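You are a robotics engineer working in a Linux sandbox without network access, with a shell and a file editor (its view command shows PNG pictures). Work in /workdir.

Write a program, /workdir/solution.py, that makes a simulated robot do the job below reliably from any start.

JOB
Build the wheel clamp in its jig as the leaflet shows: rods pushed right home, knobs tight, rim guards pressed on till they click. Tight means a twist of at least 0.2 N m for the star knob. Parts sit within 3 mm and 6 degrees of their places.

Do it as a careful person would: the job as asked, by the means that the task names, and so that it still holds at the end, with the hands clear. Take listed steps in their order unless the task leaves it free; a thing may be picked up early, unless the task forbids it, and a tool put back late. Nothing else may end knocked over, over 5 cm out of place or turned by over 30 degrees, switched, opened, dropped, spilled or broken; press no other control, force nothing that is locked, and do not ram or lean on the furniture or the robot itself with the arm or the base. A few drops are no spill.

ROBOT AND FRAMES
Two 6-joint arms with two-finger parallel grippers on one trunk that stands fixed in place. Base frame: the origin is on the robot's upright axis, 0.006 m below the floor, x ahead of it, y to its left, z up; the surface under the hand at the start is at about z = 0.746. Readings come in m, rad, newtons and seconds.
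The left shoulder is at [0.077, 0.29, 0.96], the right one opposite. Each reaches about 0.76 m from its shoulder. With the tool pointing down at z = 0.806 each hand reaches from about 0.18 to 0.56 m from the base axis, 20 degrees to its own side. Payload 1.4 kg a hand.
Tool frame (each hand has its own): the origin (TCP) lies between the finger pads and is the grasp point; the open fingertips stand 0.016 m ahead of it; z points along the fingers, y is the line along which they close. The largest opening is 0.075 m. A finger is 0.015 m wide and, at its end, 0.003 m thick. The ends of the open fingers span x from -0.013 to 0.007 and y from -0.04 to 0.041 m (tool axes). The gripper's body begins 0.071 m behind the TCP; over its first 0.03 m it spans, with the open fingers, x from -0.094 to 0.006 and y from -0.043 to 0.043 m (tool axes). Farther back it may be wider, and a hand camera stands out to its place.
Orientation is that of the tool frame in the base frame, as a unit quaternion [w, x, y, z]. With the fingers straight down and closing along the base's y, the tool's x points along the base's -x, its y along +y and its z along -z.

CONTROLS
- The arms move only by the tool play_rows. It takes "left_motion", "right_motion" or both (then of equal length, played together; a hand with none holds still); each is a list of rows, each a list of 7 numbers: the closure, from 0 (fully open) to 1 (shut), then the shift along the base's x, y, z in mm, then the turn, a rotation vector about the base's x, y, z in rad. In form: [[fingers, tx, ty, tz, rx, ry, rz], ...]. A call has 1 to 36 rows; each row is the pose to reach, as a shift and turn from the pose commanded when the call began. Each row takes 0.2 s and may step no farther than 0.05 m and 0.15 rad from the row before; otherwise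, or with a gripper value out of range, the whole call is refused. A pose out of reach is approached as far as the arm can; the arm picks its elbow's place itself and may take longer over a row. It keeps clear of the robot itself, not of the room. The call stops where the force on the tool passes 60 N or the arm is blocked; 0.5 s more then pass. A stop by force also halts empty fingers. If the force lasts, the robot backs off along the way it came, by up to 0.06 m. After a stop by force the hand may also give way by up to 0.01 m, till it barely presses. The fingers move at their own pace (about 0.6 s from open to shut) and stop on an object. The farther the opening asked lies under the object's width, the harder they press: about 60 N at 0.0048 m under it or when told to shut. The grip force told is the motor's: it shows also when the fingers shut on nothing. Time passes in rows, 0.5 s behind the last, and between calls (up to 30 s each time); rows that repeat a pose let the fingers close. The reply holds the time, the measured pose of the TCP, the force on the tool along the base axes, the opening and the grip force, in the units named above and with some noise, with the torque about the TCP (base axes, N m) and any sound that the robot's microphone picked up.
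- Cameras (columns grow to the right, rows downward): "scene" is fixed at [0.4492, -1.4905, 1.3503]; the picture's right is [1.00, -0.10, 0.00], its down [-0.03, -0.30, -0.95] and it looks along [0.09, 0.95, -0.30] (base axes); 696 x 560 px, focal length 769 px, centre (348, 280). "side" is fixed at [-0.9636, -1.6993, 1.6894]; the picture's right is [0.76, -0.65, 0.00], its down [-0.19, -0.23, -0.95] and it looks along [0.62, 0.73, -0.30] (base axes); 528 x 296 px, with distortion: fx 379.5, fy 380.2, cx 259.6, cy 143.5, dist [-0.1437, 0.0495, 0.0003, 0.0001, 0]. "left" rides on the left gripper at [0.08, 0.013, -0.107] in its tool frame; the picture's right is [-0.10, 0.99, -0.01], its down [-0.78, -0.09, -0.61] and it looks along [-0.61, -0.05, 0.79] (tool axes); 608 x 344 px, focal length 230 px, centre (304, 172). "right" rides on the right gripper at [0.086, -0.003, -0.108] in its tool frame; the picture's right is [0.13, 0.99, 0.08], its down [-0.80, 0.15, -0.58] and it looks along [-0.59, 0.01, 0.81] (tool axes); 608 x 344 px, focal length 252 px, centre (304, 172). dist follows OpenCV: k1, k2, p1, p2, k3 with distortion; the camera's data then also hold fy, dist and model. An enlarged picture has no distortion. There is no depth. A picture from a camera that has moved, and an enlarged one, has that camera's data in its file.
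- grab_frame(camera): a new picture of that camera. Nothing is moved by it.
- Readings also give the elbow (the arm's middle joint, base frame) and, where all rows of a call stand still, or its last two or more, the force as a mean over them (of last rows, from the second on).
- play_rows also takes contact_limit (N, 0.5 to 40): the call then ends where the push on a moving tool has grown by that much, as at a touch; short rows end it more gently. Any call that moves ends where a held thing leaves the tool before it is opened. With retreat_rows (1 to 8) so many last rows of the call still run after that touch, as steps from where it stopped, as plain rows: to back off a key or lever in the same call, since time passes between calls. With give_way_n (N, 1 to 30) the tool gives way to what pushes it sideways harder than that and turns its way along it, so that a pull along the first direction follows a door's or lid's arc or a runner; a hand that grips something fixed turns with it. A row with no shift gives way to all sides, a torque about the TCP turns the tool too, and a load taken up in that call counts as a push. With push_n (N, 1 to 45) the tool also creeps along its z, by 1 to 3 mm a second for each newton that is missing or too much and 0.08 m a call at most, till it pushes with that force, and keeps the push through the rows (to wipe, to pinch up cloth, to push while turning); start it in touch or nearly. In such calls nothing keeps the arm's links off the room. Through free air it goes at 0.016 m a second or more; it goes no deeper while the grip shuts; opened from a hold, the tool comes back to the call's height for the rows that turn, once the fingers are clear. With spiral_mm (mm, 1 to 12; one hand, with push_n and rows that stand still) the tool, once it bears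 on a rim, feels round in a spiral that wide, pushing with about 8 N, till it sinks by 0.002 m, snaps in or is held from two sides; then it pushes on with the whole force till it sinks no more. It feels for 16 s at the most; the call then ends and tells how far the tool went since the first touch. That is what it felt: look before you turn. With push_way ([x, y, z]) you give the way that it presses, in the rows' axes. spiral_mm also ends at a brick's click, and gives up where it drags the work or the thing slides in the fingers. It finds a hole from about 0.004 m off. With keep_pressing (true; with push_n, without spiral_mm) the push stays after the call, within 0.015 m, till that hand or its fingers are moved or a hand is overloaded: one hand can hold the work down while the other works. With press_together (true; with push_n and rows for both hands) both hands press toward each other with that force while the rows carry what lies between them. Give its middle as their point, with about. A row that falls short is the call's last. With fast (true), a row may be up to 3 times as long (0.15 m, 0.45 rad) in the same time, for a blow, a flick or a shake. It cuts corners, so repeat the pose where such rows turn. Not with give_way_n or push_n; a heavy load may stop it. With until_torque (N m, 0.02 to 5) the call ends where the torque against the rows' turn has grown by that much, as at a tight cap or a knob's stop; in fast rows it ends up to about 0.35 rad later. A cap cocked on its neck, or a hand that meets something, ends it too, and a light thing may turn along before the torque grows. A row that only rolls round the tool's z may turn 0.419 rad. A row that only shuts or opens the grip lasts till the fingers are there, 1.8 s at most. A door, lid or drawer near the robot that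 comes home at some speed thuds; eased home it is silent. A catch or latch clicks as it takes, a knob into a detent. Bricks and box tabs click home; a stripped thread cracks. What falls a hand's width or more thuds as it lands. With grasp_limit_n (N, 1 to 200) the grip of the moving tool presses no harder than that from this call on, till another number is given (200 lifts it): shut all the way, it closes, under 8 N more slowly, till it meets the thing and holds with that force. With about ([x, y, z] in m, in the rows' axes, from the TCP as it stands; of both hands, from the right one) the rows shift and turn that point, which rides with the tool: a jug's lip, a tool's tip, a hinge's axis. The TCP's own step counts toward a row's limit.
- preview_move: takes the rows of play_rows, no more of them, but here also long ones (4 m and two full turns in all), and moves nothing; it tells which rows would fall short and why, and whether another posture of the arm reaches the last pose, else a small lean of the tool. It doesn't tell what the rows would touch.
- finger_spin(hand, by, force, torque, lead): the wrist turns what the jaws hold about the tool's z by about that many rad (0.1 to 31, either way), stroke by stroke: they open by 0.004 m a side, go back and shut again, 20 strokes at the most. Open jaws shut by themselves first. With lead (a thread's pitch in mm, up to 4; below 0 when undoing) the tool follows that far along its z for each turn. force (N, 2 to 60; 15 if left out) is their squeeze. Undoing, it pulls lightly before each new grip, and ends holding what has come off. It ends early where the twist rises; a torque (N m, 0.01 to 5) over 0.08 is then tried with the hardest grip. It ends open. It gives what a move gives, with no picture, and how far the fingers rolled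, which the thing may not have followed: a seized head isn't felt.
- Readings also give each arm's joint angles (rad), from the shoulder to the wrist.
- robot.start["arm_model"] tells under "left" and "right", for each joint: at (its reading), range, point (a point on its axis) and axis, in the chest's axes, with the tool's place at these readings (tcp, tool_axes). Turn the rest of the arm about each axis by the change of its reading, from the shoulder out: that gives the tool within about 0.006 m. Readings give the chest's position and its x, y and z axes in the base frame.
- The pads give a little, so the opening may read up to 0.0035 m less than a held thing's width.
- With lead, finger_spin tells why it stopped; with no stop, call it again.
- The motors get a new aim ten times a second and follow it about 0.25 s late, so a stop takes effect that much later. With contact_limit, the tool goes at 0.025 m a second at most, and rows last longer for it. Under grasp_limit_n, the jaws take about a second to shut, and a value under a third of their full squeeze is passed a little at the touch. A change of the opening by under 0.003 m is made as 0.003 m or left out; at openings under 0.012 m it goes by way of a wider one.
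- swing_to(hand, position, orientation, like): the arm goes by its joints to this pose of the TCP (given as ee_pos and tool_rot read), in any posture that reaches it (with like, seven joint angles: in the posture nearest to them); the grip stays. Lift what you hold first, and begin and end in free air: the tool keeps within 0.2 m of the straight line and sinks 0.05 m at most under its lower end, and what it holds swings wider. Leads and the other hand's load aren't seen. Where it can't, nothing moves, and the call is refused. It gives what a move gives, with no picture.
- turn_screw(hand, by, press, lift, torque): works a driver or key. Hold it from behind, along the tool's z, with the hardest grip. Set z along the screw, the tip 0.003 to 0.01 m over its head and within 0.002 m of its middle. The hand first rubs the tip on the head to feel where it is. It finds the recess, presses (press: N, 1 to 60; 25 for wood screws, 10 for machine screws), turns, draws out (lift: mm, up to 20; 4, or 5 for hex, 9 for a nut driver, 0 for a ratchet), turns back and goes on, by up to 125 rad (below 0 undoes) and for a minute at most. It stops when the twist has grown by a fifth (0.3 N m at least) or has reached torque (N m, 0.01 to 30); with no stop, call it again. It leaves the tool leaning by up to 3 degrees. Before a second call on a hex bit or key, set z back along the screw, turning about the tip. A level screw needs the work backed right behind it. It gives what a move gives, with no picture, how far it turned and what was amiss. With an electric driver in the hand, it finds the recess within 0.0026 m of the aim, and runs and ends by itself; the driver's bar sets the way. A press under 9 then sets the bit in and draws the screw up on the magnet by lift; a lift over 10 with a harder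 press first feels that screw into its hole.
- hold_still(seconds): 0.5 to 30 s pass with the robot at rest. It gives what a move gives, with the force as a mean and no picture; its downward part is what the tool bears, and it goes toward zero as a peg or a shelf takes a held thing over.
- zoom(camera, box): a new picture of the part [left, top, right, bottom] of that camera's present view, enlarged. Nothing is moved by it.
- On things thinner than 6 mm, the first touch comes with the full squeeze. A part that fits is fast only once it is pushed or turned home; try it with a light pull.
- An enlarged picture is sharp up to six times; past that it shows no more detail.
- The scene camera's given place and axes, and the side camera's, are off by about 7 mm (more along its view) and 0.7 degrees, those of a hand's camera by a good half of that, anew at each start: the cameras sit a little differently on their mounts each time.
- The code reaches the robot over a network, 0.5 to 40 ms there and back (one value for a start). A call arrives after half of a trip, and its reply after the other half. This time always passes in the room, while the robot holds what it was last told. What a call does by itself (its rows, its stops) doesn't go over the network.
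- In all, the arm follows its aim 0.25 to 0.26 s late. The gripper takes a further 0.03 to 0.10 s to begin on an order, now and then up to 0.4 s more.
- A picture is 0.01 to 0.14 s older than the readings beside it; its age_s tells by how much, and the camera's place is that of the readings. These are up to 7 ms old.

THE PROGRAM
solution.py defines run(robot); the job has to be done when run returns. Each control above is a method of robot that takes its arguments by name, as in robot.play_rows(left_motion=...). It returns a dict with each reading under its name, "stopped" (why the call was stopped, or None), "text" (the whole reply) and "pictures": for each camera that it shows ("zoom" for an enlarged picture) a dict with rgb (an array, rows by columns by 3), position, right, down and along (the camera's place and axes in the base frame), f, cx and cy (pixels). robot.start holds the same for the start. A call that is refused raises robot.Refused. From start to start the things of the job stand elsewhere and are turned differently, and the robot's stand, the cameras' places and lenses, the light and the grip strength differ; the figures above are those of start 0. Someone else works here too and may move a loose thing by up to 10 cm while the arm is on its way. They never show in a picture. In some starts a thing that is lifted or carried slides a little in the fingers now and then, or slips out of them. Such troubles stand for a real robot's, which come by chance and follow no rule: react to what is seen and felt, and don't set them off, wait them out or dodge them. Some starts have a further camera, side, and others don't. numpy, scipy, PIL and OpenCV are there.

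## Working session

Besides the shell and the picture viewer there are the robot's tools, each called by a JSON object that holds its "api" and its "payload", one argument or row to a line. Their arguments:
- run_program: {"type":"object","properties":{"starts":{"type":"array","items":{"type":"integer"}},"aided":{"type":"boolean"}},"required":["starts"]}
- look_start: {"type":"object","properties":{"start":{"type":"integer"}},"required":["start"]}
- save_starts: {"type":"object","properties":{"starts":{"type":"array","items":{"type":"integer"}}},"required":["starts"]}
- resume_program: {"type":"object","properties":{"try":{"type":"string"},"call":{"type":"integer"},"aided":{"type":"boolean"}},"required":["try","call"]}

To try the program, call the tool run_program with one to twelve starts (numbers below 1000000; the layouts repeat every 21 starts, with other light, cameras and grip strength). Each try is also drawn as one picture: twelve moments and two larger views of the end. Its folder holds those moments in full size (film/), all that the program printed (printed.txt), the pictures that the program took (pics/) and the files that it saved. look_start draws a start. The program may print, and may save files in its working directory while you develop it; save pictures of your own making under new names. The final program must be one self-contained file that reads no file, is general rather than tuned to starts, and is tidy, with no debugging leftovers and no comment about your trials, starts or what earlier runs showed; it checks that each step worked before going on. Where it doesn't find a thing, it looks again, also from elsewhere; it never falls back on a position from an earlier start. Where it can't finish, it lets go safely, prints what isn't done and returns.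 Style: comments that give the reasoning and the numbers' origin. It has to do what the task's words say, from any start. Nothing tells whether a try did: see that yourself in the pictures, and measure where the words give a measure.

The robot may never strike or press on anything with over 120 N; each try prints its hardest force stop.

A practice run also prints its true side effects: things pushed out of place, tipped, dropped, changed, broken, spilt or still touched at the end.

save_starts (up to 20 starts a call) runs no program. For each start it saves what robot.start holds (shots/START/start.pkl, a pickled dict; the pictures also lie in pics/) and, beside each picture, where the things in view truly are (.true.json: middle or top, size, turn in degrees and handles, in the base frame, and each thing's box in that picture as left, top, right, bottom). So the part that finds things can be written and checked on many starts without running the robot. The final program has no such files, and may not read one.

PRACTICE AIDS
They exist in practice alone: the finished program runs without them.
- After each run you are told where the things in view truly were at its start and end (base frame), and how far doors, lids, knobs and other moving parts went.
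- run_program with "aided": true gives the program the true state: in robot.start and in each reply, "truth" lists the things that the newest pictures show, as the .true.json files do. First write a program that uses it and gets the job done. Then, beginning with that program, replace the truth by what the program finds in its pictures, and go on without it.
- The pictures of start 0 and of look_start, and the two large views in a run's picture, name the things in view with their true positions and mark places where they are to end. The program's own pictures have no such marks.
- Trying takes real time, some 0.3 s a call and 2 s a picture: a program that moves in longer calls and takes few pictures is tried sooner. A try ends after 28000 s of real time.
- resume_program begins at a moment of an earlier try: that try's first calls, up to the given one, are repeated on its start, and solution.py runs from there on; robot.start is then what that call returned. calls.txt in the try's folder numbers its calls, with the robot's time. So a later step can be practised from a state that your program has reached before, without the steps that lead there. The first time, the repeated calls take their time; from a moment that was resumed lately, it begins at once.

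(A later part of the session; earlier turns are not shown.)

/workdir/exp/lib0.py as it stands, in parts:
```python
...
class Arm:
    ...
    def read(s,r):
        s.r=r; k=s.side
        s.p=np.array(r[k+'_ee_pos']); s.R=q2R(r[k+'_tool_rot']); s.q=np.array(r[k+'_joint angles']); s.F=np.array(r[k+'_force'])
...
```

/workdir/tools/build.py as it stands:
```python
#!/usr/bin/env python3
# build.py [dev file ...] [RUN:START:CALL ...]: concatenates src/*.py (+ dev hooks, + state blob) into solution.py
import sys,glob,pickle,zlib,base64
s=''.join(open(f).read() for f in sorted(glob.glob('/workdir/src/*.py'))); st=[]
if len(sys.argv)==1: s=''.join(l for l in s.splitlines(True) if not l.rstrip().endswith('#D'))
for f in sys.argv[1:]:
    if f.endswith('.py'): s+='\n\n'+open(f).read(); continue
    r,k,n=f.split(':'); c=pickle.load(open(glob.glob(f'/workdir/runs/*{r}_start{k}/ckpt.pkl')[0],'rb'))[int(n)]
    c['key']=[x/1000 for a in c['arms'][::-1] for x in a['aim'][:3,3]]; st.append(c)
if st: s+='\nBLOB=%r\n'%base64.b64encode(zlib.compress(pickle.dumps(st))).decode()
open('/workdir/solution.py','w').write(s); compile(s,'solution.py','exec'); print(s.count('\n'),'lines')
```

```bash
cd /workdir && ls && ls src exp tools && ls runs | tail -8
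```

```text
exp
pics
runs
shots
solution.py
src
start0
tools
v
exp:
blow.py
e1.py
e10.py
e11.py
e12.py
e13.py
e14.py
e2.py
e3.py
e4.py
e5.py
e6.py
e7.py
e8.py
e9.py
early.py
full.py
g.py
hook.py
lib0.py
prev.py
res.py
state

src:
10_geom.py
20_shapes.py
25_kinds.py
30_fit.py
40_arm.py
50_bench.py
60_calibrate.py
65_search.py
68_locate.py
70_survey.py
80_plan.py
85_handle.py
90_build.py
95_run.py

tools:
build.py
det.py
dev.py
dry.py
ed.py
errs.py
fingfit.py
holdeval.py
ins
kinfit.py
lg
loceval.py
measure.py
mont.py
pf
pl
pose6.py
pr
recal.py
rodeval.py
selfd.py
sfm.py
shapes_p.py
show
sim.py
sm
top.py
tr
tri.py
truth.py
vw.py
052_start57
052_start58
052_start59
052_start60
052_start61
052_start70
053_start58
054_start60
```

{"api": "resume_program", "payload": {
  "try": "054_start60",
  "call": 682
}}

```text
start 60: the program ran to its end; ended at 1390 s after 181 calls; force stops 0; side effects: none; picture: runs/055_start60/film.png
truly, at the start (base frame, m): end bracket middle [0.443, 0.393, 0.75], turned 95.0 degrees; head carriage middle [0.513, 0.478, 0.757], turned -76.0 degrees; sliding bracket middle [0.346, 0.637, 0.757], turned -108.0 degrees; guide rod middle [0.315, 0.187, 0.755], turned -174.0 degrees; guide rod middle [0.363, 0.192, 0.755], turned -174.0 degrees; clamp claw middle [0.566, -0.223, 0.766], turned 54.0 degrees; clamp claw middle [0.593, -0.023, 0.766], turned 107.0 degrees; clamp claw middle [0.494, -0.163, 0.766], turned 26.0 degrees; clamp claw middle [0.705, -0.102, 0.766], turned 38.0 degrees; star knob middle [0.361, -0.121, 0.757], turned -49.0 degrees; star knob middle [0.62, -0.131, 0.749], turned 8.0 degrees; rim guard middle [0.395, 0.004, 0.744], turned 102.0 degrees; rim guard middle [0.631, 0.106, 0.746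], turned -106.0 degrees; rim guard middle [0.319, -0.197, 0.744], turned 128.0 degrees; rim guard middle [0.35, -0.238, 0.751], turned -41.0 degrees
truly, at the end (base frame, m): end bracket middle [0.491, 0.337, 0.783], turned -84.0 degrees; head carriage middle [0.504, 0.211, 0.789], turned -84.0 degrees; sliding bracket middle [0.517, 0.087, 0.789], turned -85.0 degrees; guide rod middle [0.545, 0.194, 0.782], turned 6.0 degrees; guide rod middle [0.469, 0.186, 0.782], turned -174.0 degrees; clamp claw middle [0.425, -0.335, 0.766], turned -173.0 degrees; clamp claw middle [0.326, -0.001, 0.766], turned 178.0 degrees; clamp claw middle [0.424, -0.402, 0.766], turned 33.0 degrees; clamp claw middle [0.705, -0.102, 0.766], turned 38.0 degrees; star knob middle [0.517, 0.087, 0.813], turned 34.0 degrees; star knob middle [0.504, 0.211, 0.813], turned -75.0 degrees; rim guard middle [0.395, 0.004, 0.744], turned 102.0 degrees; rim guard middle [0.357, -0.032, 0.746], turned -96.0 degrees; rim guard middle [0.319, -0.197, 0.744], turned 128.0 degrees; rim guard middle [0.35, -0.238, 0.751], turned -41.0 degrees; leaflet middle [0.778, 0.153, 0.867], turned -84.0 degrees
```

```bash
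cd /workdir && cut -c1-200 runs/055_start60/printed.txt | head -80
```

```text
[2 1076s] move star knob [ 337. -135.  758.] right 14.2 45 37 to [480. -30. 733.]
[5 1088s]   locate star knob 0.48 278 [ 1.41  0.41 -0.57  0.   -0.   -0.3 ] dz -0.6 None
[8 1090s]   locate star knob 0.52 280 [ 0.47 -0.7  -0.3   0.    0.   -0.17] dz -0.9 None
[10 1092s]   locate star knob 0.56 283 [ 0.61 -0.45  0.18 -0.   -0.   -0.4 ] dz -0.7 None
[13 1096s]   hold 0.64 261 [ 0.41  0.05 -0.13  0.18  0.56  0.26] gap 36.1
[16 1105s]   hold 0.83 262 [-0.01 -0.03  0.06  0.12  0.35  0.06] gap 36.1
[17 1106s]     lower above 11.6 behind 0.7 [-2.4 -0.3  0.7] [-0.43  0.35]
[18 1108s]     lower above 5.6 behind 0.0 [-1.4 -1.   1.4] [-0.63  0.55]
[19 1109s]     lower above 3.2 behind 3.3 [-1.4  0.1  3.5] [-0.23  1.15]
[20 1110s]     lower above 2.5 behind 5.4 [-0.5 -0.9  2.9] [0.57 2.45]
[23 1113s]   locate star knob 0.74 313 [ 0.42 -3.23  1.96 -0.   -0.    0.66] dz 2.0 None
[23 1113s] move star knob [481. -31. 748.] left 3.9 20 20 to star knob of the sliding bracket
[26 1124s]   locate star knob 0.67 298 [-0.5  -0.75  1.36  0.    0.   -0.29] dz 1.4 None
[28 1126s]   locate star knob 0.59 295 [-0.36 -0.75  0.07 -0.   -0.    0.02] dz 1.4 None
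[31 1128s]   locate star knob 0.62 292 [-0.75 -0.35  0.66 -0.   -0.   -0.09] dz 2.1 None
[38 1136s]   hold 0.68 194 [-1.21 -0.02  0.54  0.34  0.13 -0.06] gap 30.7
[40 1142s]   hold 0.60 195 [-0.05 -0.01  0.05  0.03 -0.13 -0.03] gap 30.7
[41 1142s]   hold 0.63 195 [-0.05 -0.    0.04  0.05 -0.01  0.04] gap 30.7
[41 1142s]   host 0.61 193 [-0.56  2.14  1.9  -0.25 -0.07  0.22] slidi
[41 1142s]   miss across 2.17 along -3.37 [-5.68 -0.42  0.46 -0.31]
[43 1143s]   hold 0.64 195 [ 0.05 -0.   -0.01 -0.04  0.15  0.01] gap 30.7
[43 1143s]   host 0.64 143 [-0.07  2.22  2.61 -0.05 -0.04  0.15] slidi
[43 1143s]   miss across -0.25 along 2.37 [-0.79 -0.35 -0.58 -0.13]
[45 1144s]   hold 0.66 196 [-0.01 -0.    0.03  0.04  0.01  0.02] gap 30.7
[45 1144s]   host 0.69 132 [0.   2.27 2.78 0.03 0.02 0.23] slidi
[45 1144s]   miss across 0.08 along 0.37 [-1.24  0.36 -0.18  0.27]
[46 1146s]   @ -0.83 -0.92 -0.28 behind -1.9 [ 1.  -0.6  0.3]
[47 1147s]   @ -0.49 -0.04 -2.49 behind -2.1 [-3.7  1.8 -0.9]
[48 1148s]   @ 0.46 1.60 -3.00 behind -0.6 [-4.1  1.6 -0.4]
[49 1150s]   @ 0.09 1.52 -3.91 behind 0.5 [-3.3  0.7  0.9]
[50 1151s]   @ -0.89 0.41 -8.83 pushed [-0.2 -1.9  3. ]
[55 1159s]   host 0.64 235 [ 1.15 -0.21  1.34  0.46  0.37  0.19] slidi
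[66 1178s]   host 0.64 217 [-0.08 -1.55  0.81  0.45  0.15  0.11] slidi
[77 1197s]   host 0.64 211 [ 1.26 -1.51  1.05  0.52  0.4   0.23] slidi
[86 1214s]   host 0.63 213 [ 1.75 -1.31  0.76  0.59  0.58  0.23] slidi
[95 1231s]   host 0.60 215 [-0.55 -1.43  1.34  0.37  0.16 -0.  ] slidi
[106 1251s]   host 0.62 212 [ 0.81 -1.48  0.73  0.73  0.26  0.17] slidi
[115 1268s]   host 0.61 212 [ 1.66 -1.14  0.64  0.66  0.44  0.3 ] slidi
[124 1286s]   host 0.62 209 [ 1.27 -0.73  0.73  0.71  0.36  0.23] slidi
[133 1303s]   host 0.63 203 [ 1.38 -1.32  0.78  0.76  0.31  0.12] slidi
[142 1320s]   host 0.62 202 [ 1.58 -0.97  0.87  0.66  0.28  0.23] slidi
[151 1337s]   host 0.62 201 [ 1.67 -1.21  1.04  0.71  0.36  0.16] slidi
[160 1356s]   host 0.63 200 [ 1.58 -0.56  0.47  0.68  0.38  0.15] slidi
[169 1373s]   host 0.62 204 [ 1.47 -0.79  0.88  0.73  0.3   0.11] slidi
[177 1385s] tight? 0.6206464209598485 1.421567070894298 None
[181 1390s]   host 0.61 273 [-0.05 -0.59  1.39 -1.14 -0.03 -0.61] slidi
[181 1390s] seated 0.71 [ 0.15 -0.2   0.61  0.29  0.61 28.48] None
[181 1390s] CKPT star knob of the sliding bracket
[181 1390s] end; cpu 7
```

View /workdir/runs/055_start60/film.png

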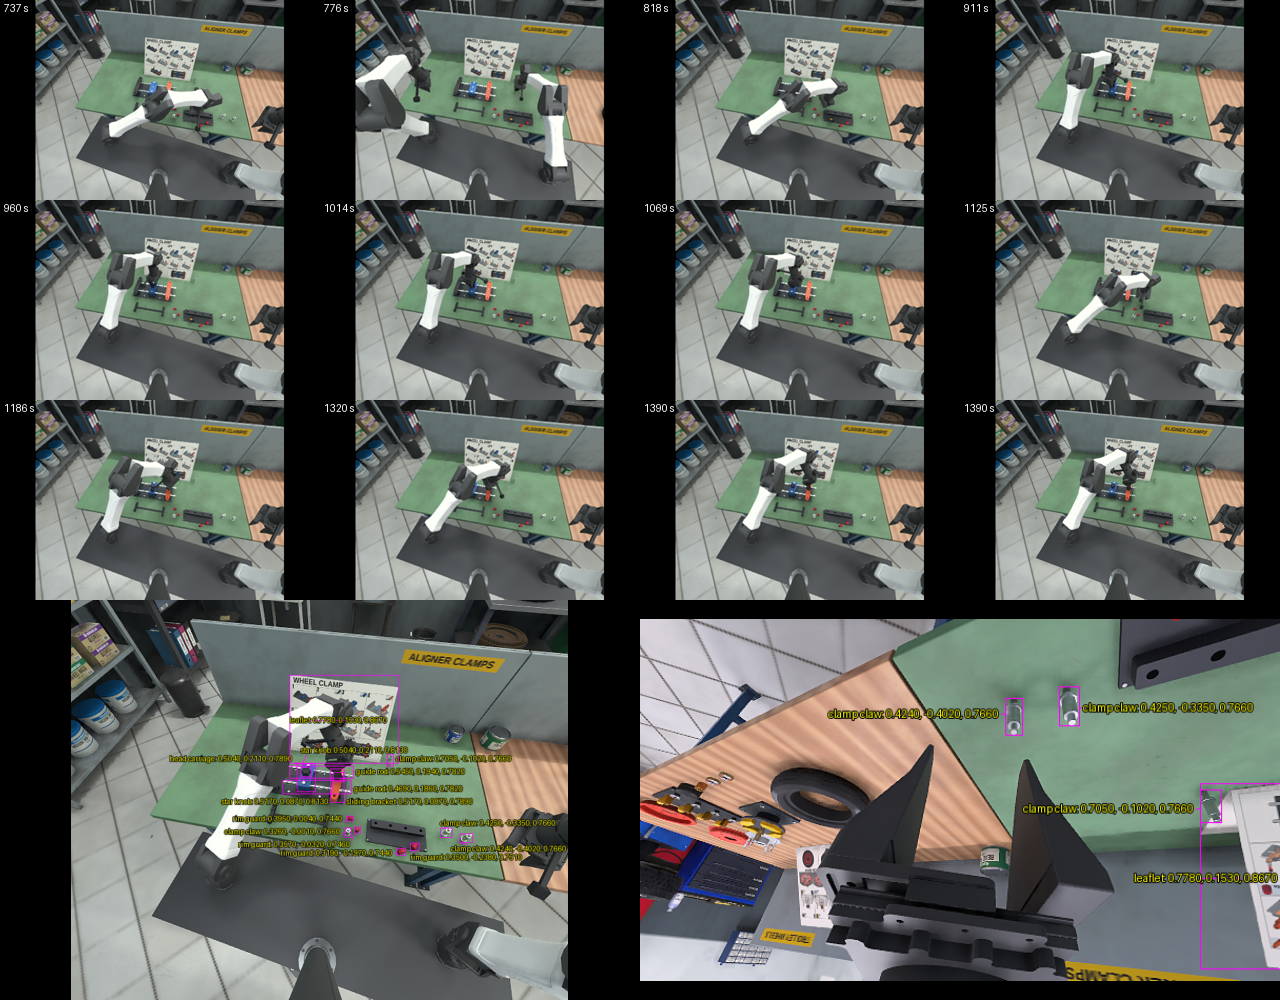

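```bash
cd /workdir && python3 tools/build.py && wc solution.py && grep -nE "P\(|ckpt|traceback|pickle|open\(|#D|truth" solution.py | head; python3 -c "import ast;ast.parse(open('solution.py').read());print('ok')"
```

```text
3032 lines
  3032  20371 154099 solution.py
ok
```

{"api": "run_program", "payload": {
  "starts": [62,63,64,65,66,67]
}}

```text
start 62: the program ran to its end; ended at 1888 s after 1190 calls; force stops 0; side effects: none; picture: runs/056_start62/film.png
truly, at the start (base frame, m): end bracket middle [0.502, 0.25, 0.75], turned -127.0 degrees; head carriage middle [0.233, 0.261, 0.757], turned -164.0 degrees; sliding bracket middle [0.485, 0.357, 0.757], turned -75.0 degrees; guide rod middle [0.258, -0.039, 0.755], turned -176.0 degrees; guide rod middle [0.306, -0.035, 0.755], turned -176.0 degrees; clamp claw middle [0.61, -0.386, 0.766], turned 5.0 degrees; clamp claw middle [0.444, -0.268, 0.766], turned 21.0 degrees; clamp claw middle [0.229, -0.207, 0.766], turned 35.0 degrees; clamp claw middle [0.463, -0.213, 0.766], turned 62.0 degrees; star knob middle [0.522, -0.262, 0.749], turned -32.0 degrees; star knob middle [0.422, -0.338, 0.749], turned 100.0 degrees; rim guard middle [0.3, -0.294, 0.751], turned -20.0 degrees; rim guard middle [0.302, -0.37, 0.753], turned -60.0 degrees; rim guard middle [0.232, -0.317, 0.744], turned -137.0 degrees; rim guard middle [0.311, -0.581, 0.744], turned 33.0 degrees
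truly, at the end (base frame, m): end bracket middle [0.439, 0.106, 0.783], turned -86.0 degrees; head carriage middle [0.448, -0.021, 0.79], turned 94.0 degrees; sliding bracket middle [0.456, -0.146, 0.79], turned -86.0 degrees; guide rod middle [0.411, -0.045, 0.782], turned 4.0 degrees; guide rod middle [0.488, -0.04, 0.782], turned -176.0 degrees; clamp claw middle [0.381, -0.15, 0.81], turned 5.0 degrees; clamp claw middle [0.514, 0.11, 0.81], turned 56.0 degrees; clamp claw middle [0.364, 0.1, 0.81], turned 174.0 degrees; clamp claw middle [0.531, -0.141, 0.81], turned -89.0 degrees; star knob middle [0.448, -0.021, 0.813], turned -9.0 degrees; star knob middle [0.456, -0.146, 0.813], turned -89.0 degrees; rim guard middle [0.364, 0.1, 0.842], turned -80.0 degrees; rim guard middle [0.514, 0.11, 0.842], turned -130.0 degrees; rim guard middle [0.381, -0.15, 0.842], turned 115.0 degrees; rim guard middle [0.531, -0.141, 0.842], turned -96.0 degrees
The clamp is built.

start 63: the program ran to its end; ended at 1724 s after 1138 calls; force stops 0; side effects: none; picture: runs/056_start63/film.png
truly, at the start (base frame, m): end bracket middle [0.624, 0.329, 0.761], turned 100.0 degrees; head carriage middle [0.361, 0.375, 0.767], turned -129.0 degrees; sliding bracket middle [0.468, 0.47, 0.767], turned 1.0 degrees; guide rod middle [0.321, 0.015, 0.752], turned -178.0 degrees; guide rod middle [0.424, 0.062, 0.752], turned -175.0 degrees; clamp claw middle [0.492, -0.306, 0.776], turned -147.0 degrees; clamp claw middle [0.569, -0.329, 0.776], turned 156.0 degrees; clamp claw middle [0.707, -0.271, 0.776], turned 81.0 degrees; clamp claw middle [0.638, -0.112, 0.776], turned 62.0 degrees; star knob middle [0.568, -0.154, 0.76], turned -154.0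 degrees; star knob middle [0.721, -0.175, 0.76], turned -150.0 degrees; rim guard middle [0.479, -0.156, 0.755], turned 150.0 degrees; rim guard middle [0.325, -0.253, 0.755], turned -50.0 degrees; rim guard middle [0.422, -0.455, 0.755], turned 158.0 degrees; rim guard middle [0.407, -0.4, 0.762], turned 31.0 degrees
truly, at the end (base frame, m): end bracket middle [0.534, 0.201, 0.792], turned -86.0 degrees; head carriage middle [0.343, 0.351, 0.771], turned -112.0 degrees; sliding bracket middle [0.468, 0.47, 0.767], turned 1.0 degrees; guide rod middle [0.321, 0.015, 0.752], turned -178.0 degrees; guide rod middle [0.424, 0.062, 0.752], turned -175.0 degrees; clamp claw middle [0.492, -0.306, 0.776], turned -147.0 degrees; clamp claw middle [0.569, -0.329, 0.776], turned 156.0 degrees; clamp claw middle [0.707, -0.271, 0.776], turned 81.0 degrees; clamp claw middle [0.638, -0.112, 0.776], turned 62.0 degrees; star knob middle [0.568, -0.154, 0.76], turned -154.0 degrees; star knob middle [0.721, -0.175, 0.76], turned -150.0 degrees; rim guard middle [0.479, -0.156, 0.755], turned 150.0 degrees; rim guard middle [0.325, -0.253, 0.755], turned -50.0 degrees; rim guard middle [0.422, -0.455, 0.755], turned 158.0 degrees; rim guard middle [0.407, -0.4, 0.762], turned 31.0 degrees
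Trying again: the left arm did not get there (stopped in row 5 (left hand): the held thing left the tool; the commanded pose is now the measured one)
Trying again: a head carriage was not found
Trying again: a head carriage was not found
Trying again: a head carriage was not found
Trying again: a head carriage was not found
Trying again: a head carriage was not found
Trying again: a head carriage was not found
Stopped: a head carriage was not found. Not done: head carriage, sliding bracket, far guide rod, near guide rod, star knob of the head carriage, star knob of the sliding bracket, far claw of the end bracket, far claw of the sliding bracket, near claw of the end bracket, near claw of the sliding bracket, rim guard on the far claw of the end bracket, rim guard on the far claw of the sliding bracket, rim guard on the near claw of the end bracket, rim guard on the near claw of the sliding bracket.

start 64: the program ran to its end; ended at 2117 s after 1447 calls; force stops 0; side effects: none; picture: runs/056_start64/film.png
truly, at the start (base frame, m): end bracket middle [0.699, 0.427, 0.753], turned 97.0 degrees; head carriage middle [0.501, 0.58, 0.76], turned -75.0 degrees; sliding bracket middle [0.648, 0.597, 0.76], turned -32.0 degrees; guide rod middle [0.378, 0.202, 0.757], turned 175.0 degrees; guide rod middle [0.428, 0.197, 0.757], turned 175.0 degrees; clamp claw middle [0.461, 0.126, 0.77], turned -68.0 degrees; clamp claw middle [0.514, -0.215, 0.77], turned 114.0 degrees; clamp claw middle [0.49, -0.051, 0.77], turned -16.0 degrees; clamp claw middle [0.687, -0.219, 0.77], turned -6.0 degrees; star knob middle [0.729, 0.008, 0.752], turned -172.0 degrees; star knob middle [0.615, -0.188, 0.752], turned 137.0 degrees; rim guard middle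 [0.343, -0.008, 0.746], turned -115.0 degrees; rim guard middle [0.348, -0.141, 0.756], turned -103.0 degrees; rim guard middle [0.413, -0.3, 0.746], turned -109.0 degrees; rim guard middle [0.366, -0.336, 0.746], turned 6.0 degrees
truly, at the end (base frame, m): end bracket middle [0.581, 0.322, 0.787], turned -95.0 degrees; head carriage middle [0.569, 0.19, 0.794], turned -95.0 degrees; sliding bracket middle [0.558, 0.061, 0.794], turned -95.0 degrees; guide rod middle [0.607, 0.164, 0.786], turned -5.0 degrees; guide rod middle [0.527, 0.171, 0.786], turned 175.0 degrees; clamp claw middle [0.658, 0.313, 0.815], turned -73.0 degrees; clamp claw middle [0.503, 0.327, 0.815], turned -60.0 degrees; clamp claw middle [0.635, 0.054, 0.815], turned -29.0 degrees; clamp claw middle [0.48, 0.068, 0.815], turned -8.0 degrees; star knob middle [0.558, 0.061, 0.818], turned -171.0 degrees; star knob middle [0.569, 0.19, 0.818], turned -111.0 degrees; rim guard middle [0.635, 0.054, 0.848], turned -106.0 degrees; rim guard middle [0.658, 0.313, 0.848], turned 26.0 degrees; rim guard middle [0.48, 0.068, 0.848], turned 156.0 degrees; rim guard middle [0.503, 0.327, 0.848], turned 144.0 degrees
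Trying again: the star knob of the sliding bracket does not go on
The clamp is built.

start 65: the program ran to its end; ended at 2046 s after 1342 calls; force stops 0; side effects: none; picture: runs/056_start65/film.png
truly, at the start (base frame, m): end bracket middle [0.663, 0.159, 0.757], turned -19.0 degrees; head carriage middle [0.365, 0.48, 0.764], turned 179.0 degrees; sliding bracket middle [0.495, 0.393, 0.764], turned 158.0 degrees; guide rod middle [0.316, 0.148, 0.749], turned 180.0 degrees; guide rod middle [0.393, 0.106, 0.762], turned 178.0 degrees; clamp claw middle [0.545, 0.076, 0.781], turned -173.0 degrees; clamp claw middle [0.412, -0.452, 0.773], turned -79.0 degrees; clamp claw middle [0.452, -0.089, 0.773], turned 169.0 degrees; clamp claw middle [0.549, -0.273, 0.773], turned -98.0 degrees; star knob middle [0.666, -0.079, 0.757], turned -121.0 degrees; star knob middle [0.629, -0.147, 0.757], turned -159.0 degrees; rim guard middle [0.348, -0.1, 0.751], turned 137.0 degrees; rim guard middle [0.335, -0.235, 0.759], turned 8.0 degrees; rim guard middle [0.352, -0.193, 0.761], turned -94.0 degrees; rim guard middle [0.355, -0.266, 0.761], turned -115.0 degrees
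truly, at the end (base frame, m): end bracket middle [0.542, 0.243, 0.789], turned -92.0 degrees; head carriage middle [0.537, 0.12, 0.796], turned 88.0 degrees; sliding bracket middle [0.533, -0.001, 0.796], turned 88.0 degrees; guide rod middle [0.499, 0.1, 0.788], turned -2.0 degrees; guide rod middle [0.574, 0.097, 0.788], turned -2.0 degrees; clamp claw middle [0.469, 0.243, 0.816], turned -99.0 degrees; clamp claw middle [0.46, 0.001, 0.816], turned 71.0 degrees; clamp claw middle [0.606, -0.004, 0.816], turned -162.0 degrees; clamp claw middle [0.615, 0.239, 0.816], turned -103.0 degrees; star knob middle [0.533, -0.001, 0.819], turned -138.0 degrees; star knob middle [0.537, 0.12, 0.819], turned -166.0 degrees; rim guard middle [0.469, 0.243, 0.846], turned 87.0 degrees; rim guard middle [0.46, 0.001, 0.846], turned -161.0 degrees; rim guard middle [0.615, 0.239, 0.846], turned -96.0 degrees; rim guard middle [0.606, -0.004, 0.846], turned -84.0 degrees
Trying again: the end bracket cannot be put down as it is held
The clamp is built.

start 66: the program ran to its end; ended at 1862 s after 1226 calls; force stops 0; side effects: none; picture: runs/056_start66/film.png
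truly, at the start (base frame, m): end bracket middle [0.612, 0.43, 0.765], turned 52.0 degrees; head carriage middle [0.437, 0.345, 0.772], turned -149.0 degrees; sliding bracket middle [0.6, 0.256, 0.772], turned 50.0 degrees; guide rod middle [0.316, 0.05, 0.756], turned -4.0 degrees; guide rod middle [0.403, 0.046, 0.765], turned -96.0 degrees; clamp claw middle [0.59, -0.262, 0.781], turned -141.0 degrees; clamp claw middle [0.473, -0.201, 0.781], turned -112.0 degrees; clamp claw middle [0.654, -0.119, 0.781], turned -106.0 degrees; clamp claw middle [0.489, -0.424, 0.781], turned -81.0 degrees; star knob middle [0.666, -0.065, 0.764], turned -10.0 degrees; star knob middle [0.475, -0.257, 0.764], turned 3.0 degrees; rim guard middle [0.309, -0.146, 0.759], turned 172.0 degrees; rim guard middle [0.327, -0.289, 0.768], turned -102.0 degrees; rim guard middle [0.308, -0.385, 0.768], turned -52.0 degrees; rim guard middle [0.429, -0.501, 0.759], turned -145.0 degrees
truly, at the end (base frame, m): end bracket middle [0.543, 0.178, 0.798], turned -93.0 degrees; head carriage middle [0.535, 0.05, 0.805], turned -93.0 degrees; sliding bracket middle [0.527, -0.076, 0.805], turned 87.0 degrees; guide rod middle [0.495, 0.031, 0.797], turned -3.0 degrees; guide rod middle [0.572, 0.026, 0.797], turned -3.0 degrees; clamp claw middle [0.603, -0.081, 0.826], turned -149.0 degrees; clamp claw middle [0.467, 0.18, 0.826], turned -113.0 degrees; clamp claw middle [0.452, -0.072, 0.826], turned -109.0 degrees; clamp claw middle [0.618, 0.172, 0.826], turned -89.0 degrees; star knob middle [0.535, 0.05, 0.829], turned -89.0 degrees; star knob middle [0.527, -0.076, 0.829], turned -53.0 degrees; rim guard middle [0.452, -0.072, 0.858], turned -163.0 degrees; rim guard middle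 [0.618, 0.172, 0.858], turned -104.0 degrees; rim guard middle [0.603, -0.081, 0.858], turned -55.0 degrees
The clamp is built.

start 67: the program ran to its end; ended at 1933 s after 1209 calls; force stops 0; side effects: none; picture: runs/056_start67/film.png
truly, at the start (base frame, m): end bracket middle [0.589, 0.362, 0.765], turned 127.0 degrees; head carriage middle [0.345, 0.383, 0.772], turned -112.0 degrees; sliding bracket middle [0.49, 0.254, 0.772], turned -75.0 degrees; guide rod middle [0.34, -0.002, 0.77], turned -174.0 degrees; guide rod middle [0.389, 0.002, 0.77], turned -174.0 degrees; clamp claw middle [0.504, -0.222, 0.782], turned 77.0 degrees; clamp claw middle [0.506, 0.088, 0.79], turned -122.0 degrees; clamp claw middle [0.324, -0.207, 0.782], turned -36.0 degrees; clamp claw middle [0.606, -0.345, 0.782], turned -101.0 degrees; star knob middle [0.624, -0.193, 0.765], turned 124.0 degrees; star knob middle [0.383, -0.467, 0.773], turned -78.0 degrees; rim guard middle [0.372, -0.212, 0.759], turned 107.0 degrees; rim guard middle [0.311, -0.307, 0.759], turned -102.0 degrees; rim guard middle [0.385, -0.333, 0.767], turned 92.0 degrees; rim guard middle [0.679, -0.294, 0.759], turned 105.0 degrees
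truly, at the end (base frame, m): end bracket middle [0.518, 0.149, 0.798], turned -84.0 degrees; head carriage middle [0.53, 0.021, 0.805], turned -85.0 degrees; sliding bracket middle [0.542, -0.105, 0.805], turned -85.0 degrees; guide rod middle [0.494, -0.005, 0.798], turned -174.0 degrees; guide rod middle [0.571, 0.003, 0.798], turned 5.0 degrees; clamp claw middle [0.467, -0.111, 0.826], turned -93.0 degrees; clamp claw middle [0.442, 0.14, 0.826], turned -31.0 degrees; clamp claw middle [0.618, -0.098, 0.826], turned -96.0 degrees; star knob middle [0.542, -0.105, 0.829], turned -144.0 degrees; rim guard middle [0.442, 0.14, 0.858], turned -53.0 degrees; rim guard middle [0.618, -0.098, 0.858], turned -85.0 degrees; rim guard middle [0.467, -0.111, 0.858], turned 152.0 degrees
Trying again: the left arm did not get there (stopped in row 6 (left hand): the held thing left the tool; the commanded pose is now the measured one)
The clamp is built.
```

View /workdir/runs/056_start63/film.png

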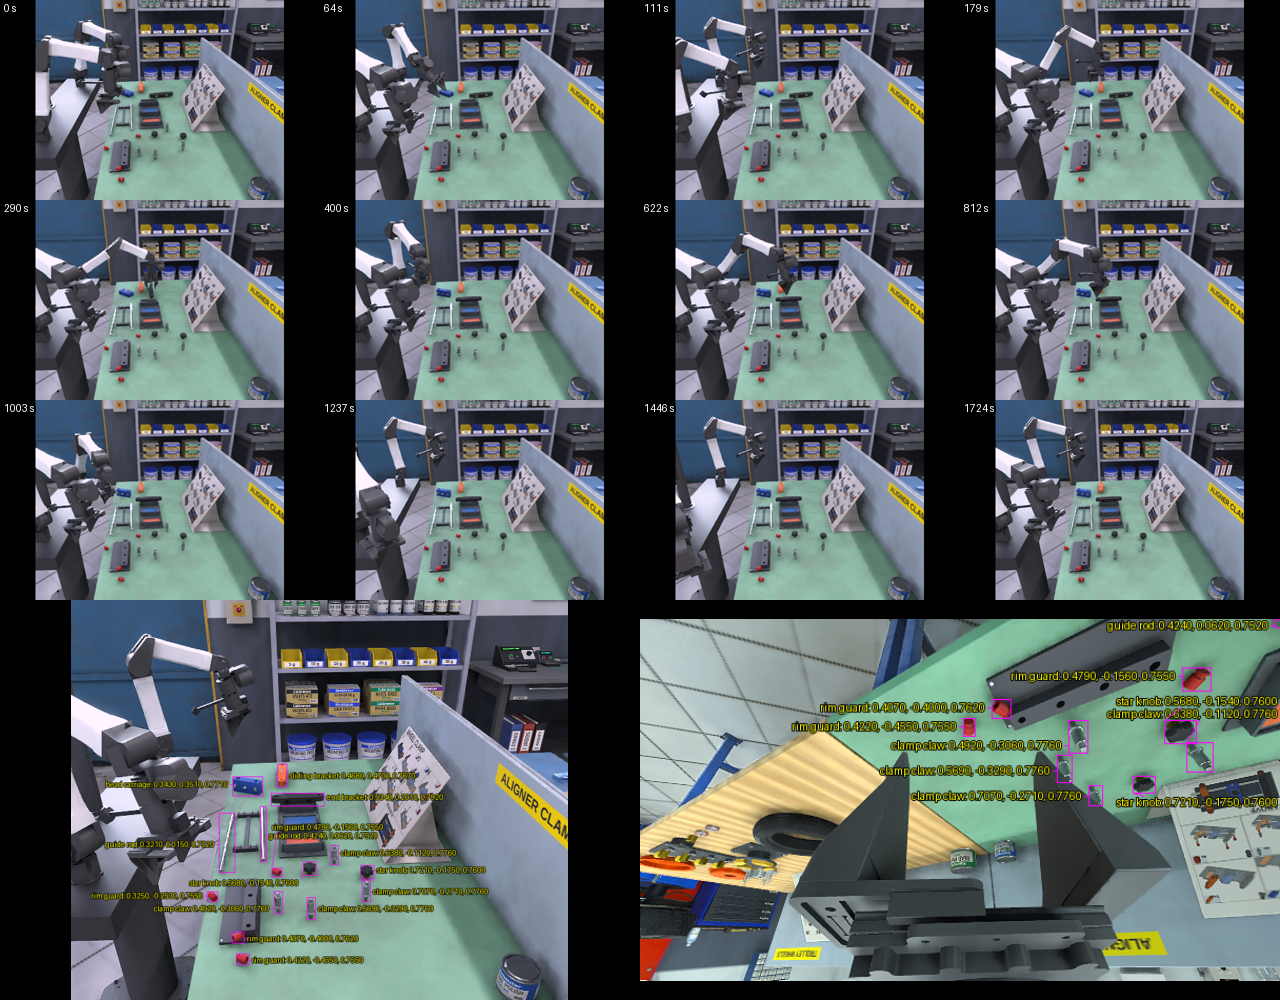

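```bash
cd /workdir; ls runs/056_start63/pics | grep png | tail -70 | tr '\n' ' '; cut -c1-160 runs/056_start63/calls.txt | sed -n 60,140p; cat tools/show
```

```text
852_zoom.png 854_zoom.png 857_zoom.png 859_zoom.png 861_zoom.png 863_zoom.png 866_right.png 868_right.png 870_right.png 872_right.png 874_right.png 876_right.png 878_right.png 880_right.png 882_right.png 884_right.png 886_right.png 888_right.png 890_right.png 893_left.png 895_left.png 897_left.png 899_left.png 901_left.png 903_left.png 905_left.png 907_left.png 909_left.png 911_left.png 913_left.png 915_left.png 917_left.png 920_zoom.png 922_zoom.png 925_zoom.png 927_zoom.png 929_zoom.png 931_zoom.png 933_right.png 935_right.png 937_right.png 939_right.png 941_right.png 943_right.png 945_right.png 947_right.png 949_right.png 951_right.png 953_right.png 955_right.png 957_right.png 960_left.png 962_left.png 965_left.png 967_left.png 969_left.png 971_left.png 973_left.png 975_left.png 977_left.png 979_left.png 981_left.png 983_left.png 985_left.png 987_zoom.png 989_zoom.png 992_zoom.png 994_zoom.png 996_zoom.png 998_zoom.png 60 122.7 s grab_frame
61 125.1 s play_rows
62 125.1 s grab_frame
63 127.4 s play_rows
64 127.4 s grab_frame
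65 129.8 s play_rows
66 129.8 s grab_frame
67 132.1 s play_rows
68 132.1 s grab_frame
69 135.2 s play_rows
70 135.2 s grab_frame
71 138.8 s play_rows
72 140.7 s play_rows
73 140.7 s grab_frame
74 143.0 s play_rows
75 143.0 s grab_frame
76 145.4 s play_rows
77 145.4 s grab_frame
78 147.3 s play_rows
79 147.3 s grab_frame
80 149.7 s play_rows
81 149.7 s grab_frame
82 152.0 s play_rows
83 152.0 s grab_frame
84 154.3 s play_rows
85 154.3 s grab_frame
86 156.7 s play_rows
87 156.7 s grab_frame
88 159.0 s play_rows
89 159.0 s grab_frame
90 161.4 s play_rows
91 161.4 s grab_frame
92 163.8 s play_rows
93 163.8 s grab_frame
94 166.1 s play_rows
95 166.1 s grab_frame
96 169.3 s play_rows
97 169.3 s grab_frame
98 175.9 s play_rows
99 175.9 s zoom
100 178.6 s play_rows
101 178.6 s zoom
102 183.0 s play_rows
103 186.7 s play_rows
104 186.7 s zoom
105 190.6 s play_rows
106 193.5 s play_rows
107 193.5 s zoom
108 197.5 s play_rows
109 197.5 s zoom
110 201.0 s play_rows
111 204.3 s play_rows
112 204.3 s zoom
113 209.3 s play_rows
114 209.3 s zoom
115 214.4 s play_rows
116 214.4 s zoom
117 216.9 s play_rows
118 216.9 s zoom
119 222.6 s play_rows
120 222.6 s zoom
121 224.7 s play_rows
122 224.7 s zoom
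123 228.5 s play_rows
124 228.5 s zoom
125 231.0 s play_rows
126 231.0 s zoom
127 235.4 s play_rows
128 235.4 s zoom
129 238.5 s play_rows
130 238.5 s zoom
131 243.5 s play_rows
132 243.5 s zoom
133 251.0 s play_rows
134 251.0 s zoom
135 259.2 s play_rows
136 263.0 s play_rows
137 263.0 s zoom
138 265.1 s play_rows
139 265.9 s play_rows
140 265.9 s zoom
#!/usr/bin/env python3
# show RUN START n1,n2,.. [cols] [scale]
import sys; sys.path.insert(0,'/workdir/tools')
from dev import *
a=sys.argv; ns=[k for p in a[3].split(',') for k in (range(int(p.split('-')[0]),int(p.split('-')[-1])+1))]
show(a[1],a[2],ns,int(a[4]) if len(a)>4 else 2,float(a[5]) if len(a)>5 else 1)
```

```bash
cd /workdir && cut -c1-160 runs/056_start63/calls.txt | sed -n 160,215p | tr '\n' ';'; wc -l src/*; cat src/25_kinds.py
```

```text
160 289.9 s play_rows;161 289.9 s zoom;162 296.8 s play_rows;163 298.5 s play_rows;164 298.5 s zoom;165 300.6 s play_rows;166 300.6 s zoom;167 302.4 s play_rows;168 303.1 s play_rows;169 303.1 s zoom;170 304.0 s play_rows;171 305.8 s play_rows;172 307.0 s play_rows;173 308.9 s play_rows;174 308.9 s zoom;175 313.9 s play_rows;176 313.9 s zoom;177 314.2 s zoom;178 315.0 s play_rows;179 315.1 s zoom;180 315.9 s play_rows;181 315.9 s zoom;182 317.5 s play_rows;183 318.2 s play_rows;184 318.9 s play_rows;185 319.7 s play_rows;186 320.6 s play_rows;187 322.3 s play_rows;188 324.2 s play_rows;189 324.2 s zoom;190 328.5 s play_rows;191 328.5 s zoom;192 330.5 s play_rows;193 331.2 s play_rows;194 331.9 s play_rows;195 331.9 s zoom;196 333.7 s play_rows;197 334.4 s play_rows;198 334.4 s zoom;199 335.4 s play_rows;200 337.6 s play_rows;201 338.8 s play_rows;202 340.8 s play_rows;203 340.8 s zoom;204 342.3 s play_rows;205 343.8 s play_rows;206 343.8 s zoom;207 346.8 s play_rows;208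 346.8 s zoom;209 350.4 s play_rows;210 350.4 s zoom;211 354.4 s play_rows;212 354.5 s zoom;213 359.2 s play_rows;214 361.1 s play_rows;215 361.1 s grab_frame;   233 src/10_geom.py
   168 src/20_shapes.py
   203 src/25_kinds.py
   307 src/30_fit.py
   304 src/40_arm.py
   161 src/50_bench.py
   182 src/60_calibrate.py
   229 src/65_search.py
    96 src/68_locate.py
   148 src/70_survey.py
   334 src/80_plan.py
   292 src/85_handle.py
   310 src/90_build.py
   103 src/95_run.py
  3070 total


PAD = np.array([1.0, 0, 10])  # where the fingers hold a part, in the tool frame


def facing(towards, tilt):
    """Tool poses whose fingers close level and lean by `tilt` from straight down to a heading."""
    return spin(2, towards) @ spin(1, math.pi - np.asarray(tilt))


def grips(frame, reach, tilts):
    """Tool poses that take a part from above at the origin of `frame`, closing along its y, with
    the lowest corner of the fingers `reach` mm below that point."""
    corners = np.array([[7, 0, 16], [-3.5, 0, 16]])
    poses = []
    for G in facing(0, np.array(tilts) * DEG):
        down = -G[2, :3]
        pad = PAD + down * (((corners - PAD) @ down).max() - reach)
        poses.append(frame @ G @ at(*-pad))
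    return poses


class Grips:
    """Ways to hold a thing, from groups of (cost, width between the fingers, tool poses in its frame)."""

    def __init__(self, groups, scale=1.0):
        self.poses = np.array([G for _, _, poses in groups for G in poses]).reshape(-1, 4, 4)
        self.poses[:, :3, 3] *= scale
        self.costs = np.array([cost for cost, _, poses in groups for _ in poses])
        self.widths = np.array([width * scale for _, width, poses in groups for _ in poses])


class Kind:
    """What all things of one name share.
    twins: the turns that leave such a thing looking the same.
    rests: the poses in which it can lie on the plane z = 0, first the one in which it is built in.
    grips: ways to hold it squarely. rough: makeshift ones, to fetch it from a far or tight spot.
    drags: holds that only serve to slide it along the table."""

    def __init__(self, name, shape, scale, twins=np.eye(4)[None], rests=(np.eye(4),), grips=(), rough=(), drags=()):
        self.name, self.shape, self.twins = name, shape.finish(scale), twins
        self.round = len(twins) >= 36
        self.middle = self.shape.bounds.mean(0)
        self.rests = np.array(rests)
        self.part = bool(grips)
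        self.grips, self.rough, self.drags = (Grips(groups, scale) for groups in (grips, rough, drags))
        if self.part:
            self.rests[:, 2, 3] = -(self.rests[:, 2, :3] @ self.shape.corners.T).min(1)

    def balls(self, T=np.eye(4)):
        """Points all through the box round the thing, as balls without a radius."""
        grid = itertools.product(*(np.linspace(a, b, 2 + max(int((b - a) / 14), 1)) for a, b in self.shape.bounds.T))
        return np.pad(apply(T, list(grid)), ((0, 0), (0, 1)))

    def period(self, rest):
        """Just short of the turn about the upright after which it looks the same, lying so."""
        return next(turn - 1e-6 for turn in np.array([10, 60, 180, 360]) * DEG
                    if np.abs(self.twins - inv(rest) @ spin(2, turn) @ rest).max((1, 2)).min() < 1e-6)


def turns(count):
    return spin(2, np.arange(count) * 2 * math.pi / count)


def round_grips(rest, z, reach, tilts, headings=(0, 180), back=0):
    """Grips on a round part that lies as `rest`, at z along its axis or `back` mm short of it."""
    return [G for turn in headings
            for G in grips(at(z=z) @ inv(rest) @ spin(2, turn * DEG) @ at(-back), reach, tilts)]


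TILTS = range(-30, 56, 5)  # past -30 degrees the gripper's body would meet the table, past 55 the camera
UPRIGHT, LYING, UPSIDE_DOWN = spin(1, np.array([0, -90, 180]) * DEG)


def bracket_kind(name, scale):
    width, ways = 2 * HALF_WIDTH[name], turns(2 if name == 'end bracket' else 1)
    square = [(0, width, grips(way @ at(z=21), 11, TILTS[2:])) for way in ways]
    square += [(1, width, grips(way @ at(-20, 0, 23), 9, TILTS[-4:])) for way in ways]
    # Fingers that shut askew turn the bracket till it lies square between them.
    rough = [(abs(skew) / 4 + abs(x) / 8, width + abs(skew) / 4,
              grips(way @ at(x, 0, 22) @ spin(2, skew * DEG), 10, (20, 40, 48, 55)))
             for way in ways for x in (20, 0, -20, -34) for skew in range(-30, 31, 10)]
    # Leaning across it, they hold it between its near side and its far upper edge.
    rough += [(abs(lean) / 3 + abs(x) / 8, width + 0.4 * abs(lean), grips(way @ at(x, 0, 22) @ spin(0, lean * DEG), 7, (0, 15, 30)))
              for way in ways for x in (20, 0, -20) for lean in (-26, -19, -12, 12, 19, 26)]
    by_stud = [] if name == 'end bracket' else [(0, 6.2, round_grips(UPRIGHT, 38, 6, (40, 50, 58), range(0, 360, 20)))]
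    return Kind(name, bracket_shape(name), scale, turns(3 - len(ways)), [UPRIGHT], square, rough, by_stud)


def rod_kind(scale):
    width, twins = 2 * ROD_RADIUS, np.vstack([turns(36), spin(0, math.pi) @ turns(36)])
    square = [(0, width, round_grips(LYING, 25, 4.6, TILTS[4:15:2]))]
    rough = [(z / 15 + 4.6 - reach, width, round_grips(LYING @ spin(2, lean * DEG), z, reach, TILTS[2::2]))
             for z in (0, 25, 50) for reach, lean in ((4.6, 0), (2.5, 0), (2.5, 5))]
    # Close to the stand the hand leans so far that one open finger is on the table early.
    rough += [(12 - 6 * reach, width, round_grips(LYING @ spin(2, lean * DEG), 0, reach, TILTS[2:12:2]))
              for reach in (1.2, 0) for lean in (0, 5)]
    # Beside a plate, only the rod's upper third stands free.
    drags = [(z / 100 + 5 - reach, width, round_grips(LYING, z, reach, TILTS[2::2]))
             for z in range(0, 151, 15) for reach in (4.6, 1, -2)]
    return Kind('guide rod', rod_shape(), scale, twins, [LYING], square, rough, drags)


def knob_kind(scale):
    # Fallen over, it lies on two lobes and its hub, on two lobes alone, or on its head.
    fallen = spin(1, -np.array([63, 90, 180]) * DEG) @ spin(2, 30 * DEG)
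    headings = (0, -15, 15, 30)
    square = [(abs(turn) / 60, 37, round_grips(UPRIGHT, 21, 7, TILTS[::2], [turn])
               + round_grips(UPRIGHT, 22, 5, (50, 53, 56), [turn], 4)) for turn in headings]
    # On its side it may roll off the two lobes that are gripped, so the fingers reach past the lower ones.
    square += [(4, 37, round_grips(rest, 20.5, reach, TILTS[1::2])) for rest, reach in zip(fallen[1:], (13, 7))]
    # With the hand on its side the camera is off the table, so it can lean and reach 50 mm farther,
    # and take the nearest lobe from above and below.
    drags = [(abs(turn) / 30 + (66 - tilt) / 2, 19, [spin(2, turn * DEG) @ at(-14, 0, 23) @ facing(0, tilt * DEG)
                                                    @ spin(2, roll * DEG) @ at(-1, 0, -8) for roll in (-90, 90)])
             for turn in headings for tilt in (58, 60, 62, 64)]
    return Kind('star knob', knob_shape(), scale, turns(6), [UPRIGHT, *fallen], square, drags=drags)


def claw_kind(scale):
    fallen = spin(1, -94.5 * DEG)  # on its collar and its shoulder
    square = [(0, 15.6, round_grips(UPRIGHT, 36, 10, TILTS, [0]) + round_grips(UPRIGHT, 45, 7, (55, 58, 61, 64), [0])),
              (4, 15.6, round_grips(fallen, 36, 6.5, TILTS[1::2]))]
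    rough = [(abs(skew) / 8, 15.6 + abs(skew) / 4, round_grips(fallen, 36, 5, TILTS[2::4], (skew, skew + 180)))
             for skew in range(-30, 31, 15)]
    return Kind('clamp claw', claw_shape(), scale, turns(36), [UPRIGHT, fallen], square, rough)


def guard_kind(scale):
    width, middle = 2 * GUARD_RADIUS, GUARD_LENGTH / 2
    square = [(0, width, round_grips(UPRIGHT, 9, 7, TILTS, [0])), (0, width, round_grips(LYING, 8, 6, TILTS)),
              (1, width, round_grips(UPSIDE_DOWN, 7, 7, TILTS, [0])),
              (1, GUARD_LENGTH, round_grips(LYING, middle, 6.5, TILTS, (-90, 90)))]
    # Beside the holder's rib, which is as tall as a guard, only its top or its near side is free.
    rough = [(back + cost, width, round_grips(rest, z, 4, TILTS[::2], [0], back)) for back in (0, 3)
             for rest, z, cost in ((UPRIGHT, 16, 0), (UPRIGHT, 20, 6), (UPSIDE_DOWN, 4, 0), (UPSIDE_DOWN, 1, 4))]
    rough += [(2 + back ** 2, width * abs(math.cos(skew * DEG)) + 18 * abs(math.sin(skew * DEG)),
               round_grips(LYING, middle, 4 - back // 3, TILTS[::2], (skew, skew + 180), back))
              for skew in range(0, 180, 15) for back in (0, 3, 6)]
    return Kind('rim guard', guard_shape(), scale, turns(36), [UPRIGHT, LYING, UPSIDE_DOWN], square, rough)


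STAND_Z, STAND_HALF = 830, np.array([160, 430, 20])  # the slab that the arms stand on: its middle and half size


def make_kinds(scale):
    stand = Shape()
    stand.block(*STAND_HALF[:2], STAND_Z - STAND_HALF[2], STAND_Z + STAND_HALF[2])
    kinds = [Kind('jig', jig_shape(), scale), Kind('holder', holder_shape(), scale),
             Kind('rack', rack_shape(), scale, turns(2)), Kind('stand', stand, 1.0),
             Kind('leaflet', leaflet_shape(), 1.0, rests=[spin(1, 29 * DEG)]),
             *(bracket_kind(name, scale) for name in POCKET_Y),
             rod_kind(scale), knob_kind(scale), claw_kind(scale), guard_kind(scale)]
    return {kind.name: kind for kind in kinds}


class Thing:
    def __init__(self, kind, T, seat=None):
        self.kind, self.T = kind, T
        self.name, self.shape = kind.name, kind.shape
        self.seat = seat  # where it belongs, once it has been built in
        self.origin = None  # where it was last taken from
        self.lost = False
        self.waiting = False  # for another part to be laid aside

    @property
    def loose(self):
        return self.kind.part and self.seat is None

    @property
    def movable(self):
        return self.loose and not self.waiting

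    @property
    def middle(self):
        return apply(self.T, self.kind.middle)

    @property
    def corners(self):
        return apply(self.T, self.shape.corners)

    @property
    def box(self):
        half = np.abs(self.T[:3, :3]) @ np.ptp(self.shape.bounds, axis=0) / 2
        return self.middle - half, self.middle + half

    @property
    def marks(self):
        """A few points spread over the thing."""
        return self.corners[np.linspace(0, len(self.shape.corners) - 1, 12).astype(int)]

    def distance(self, points, far):
        """How far points are from the thing, exact up to `far` mm."""
        def outside(p, boxes):
            low, high = boxes.transpose(1, 2, 0)[..., None]
            beyond = np.maximum(low - p[:, None], p[:, None] - high)
            return (np.sqrt((np.maximum(beyond, 0) ** 2).sum(0)) + np.minimum(beyond.max(0), 0)).min(0)

        local = self.T[:3, :3].T @ (points - self.T[:3, 3]).T
        out = outside(local, self.shape.bounds[None])
        near = np.flatnonzero(out < far)
        out[near] = outside(local[:, near].copy(), self.shape.boxes)
        return out
```

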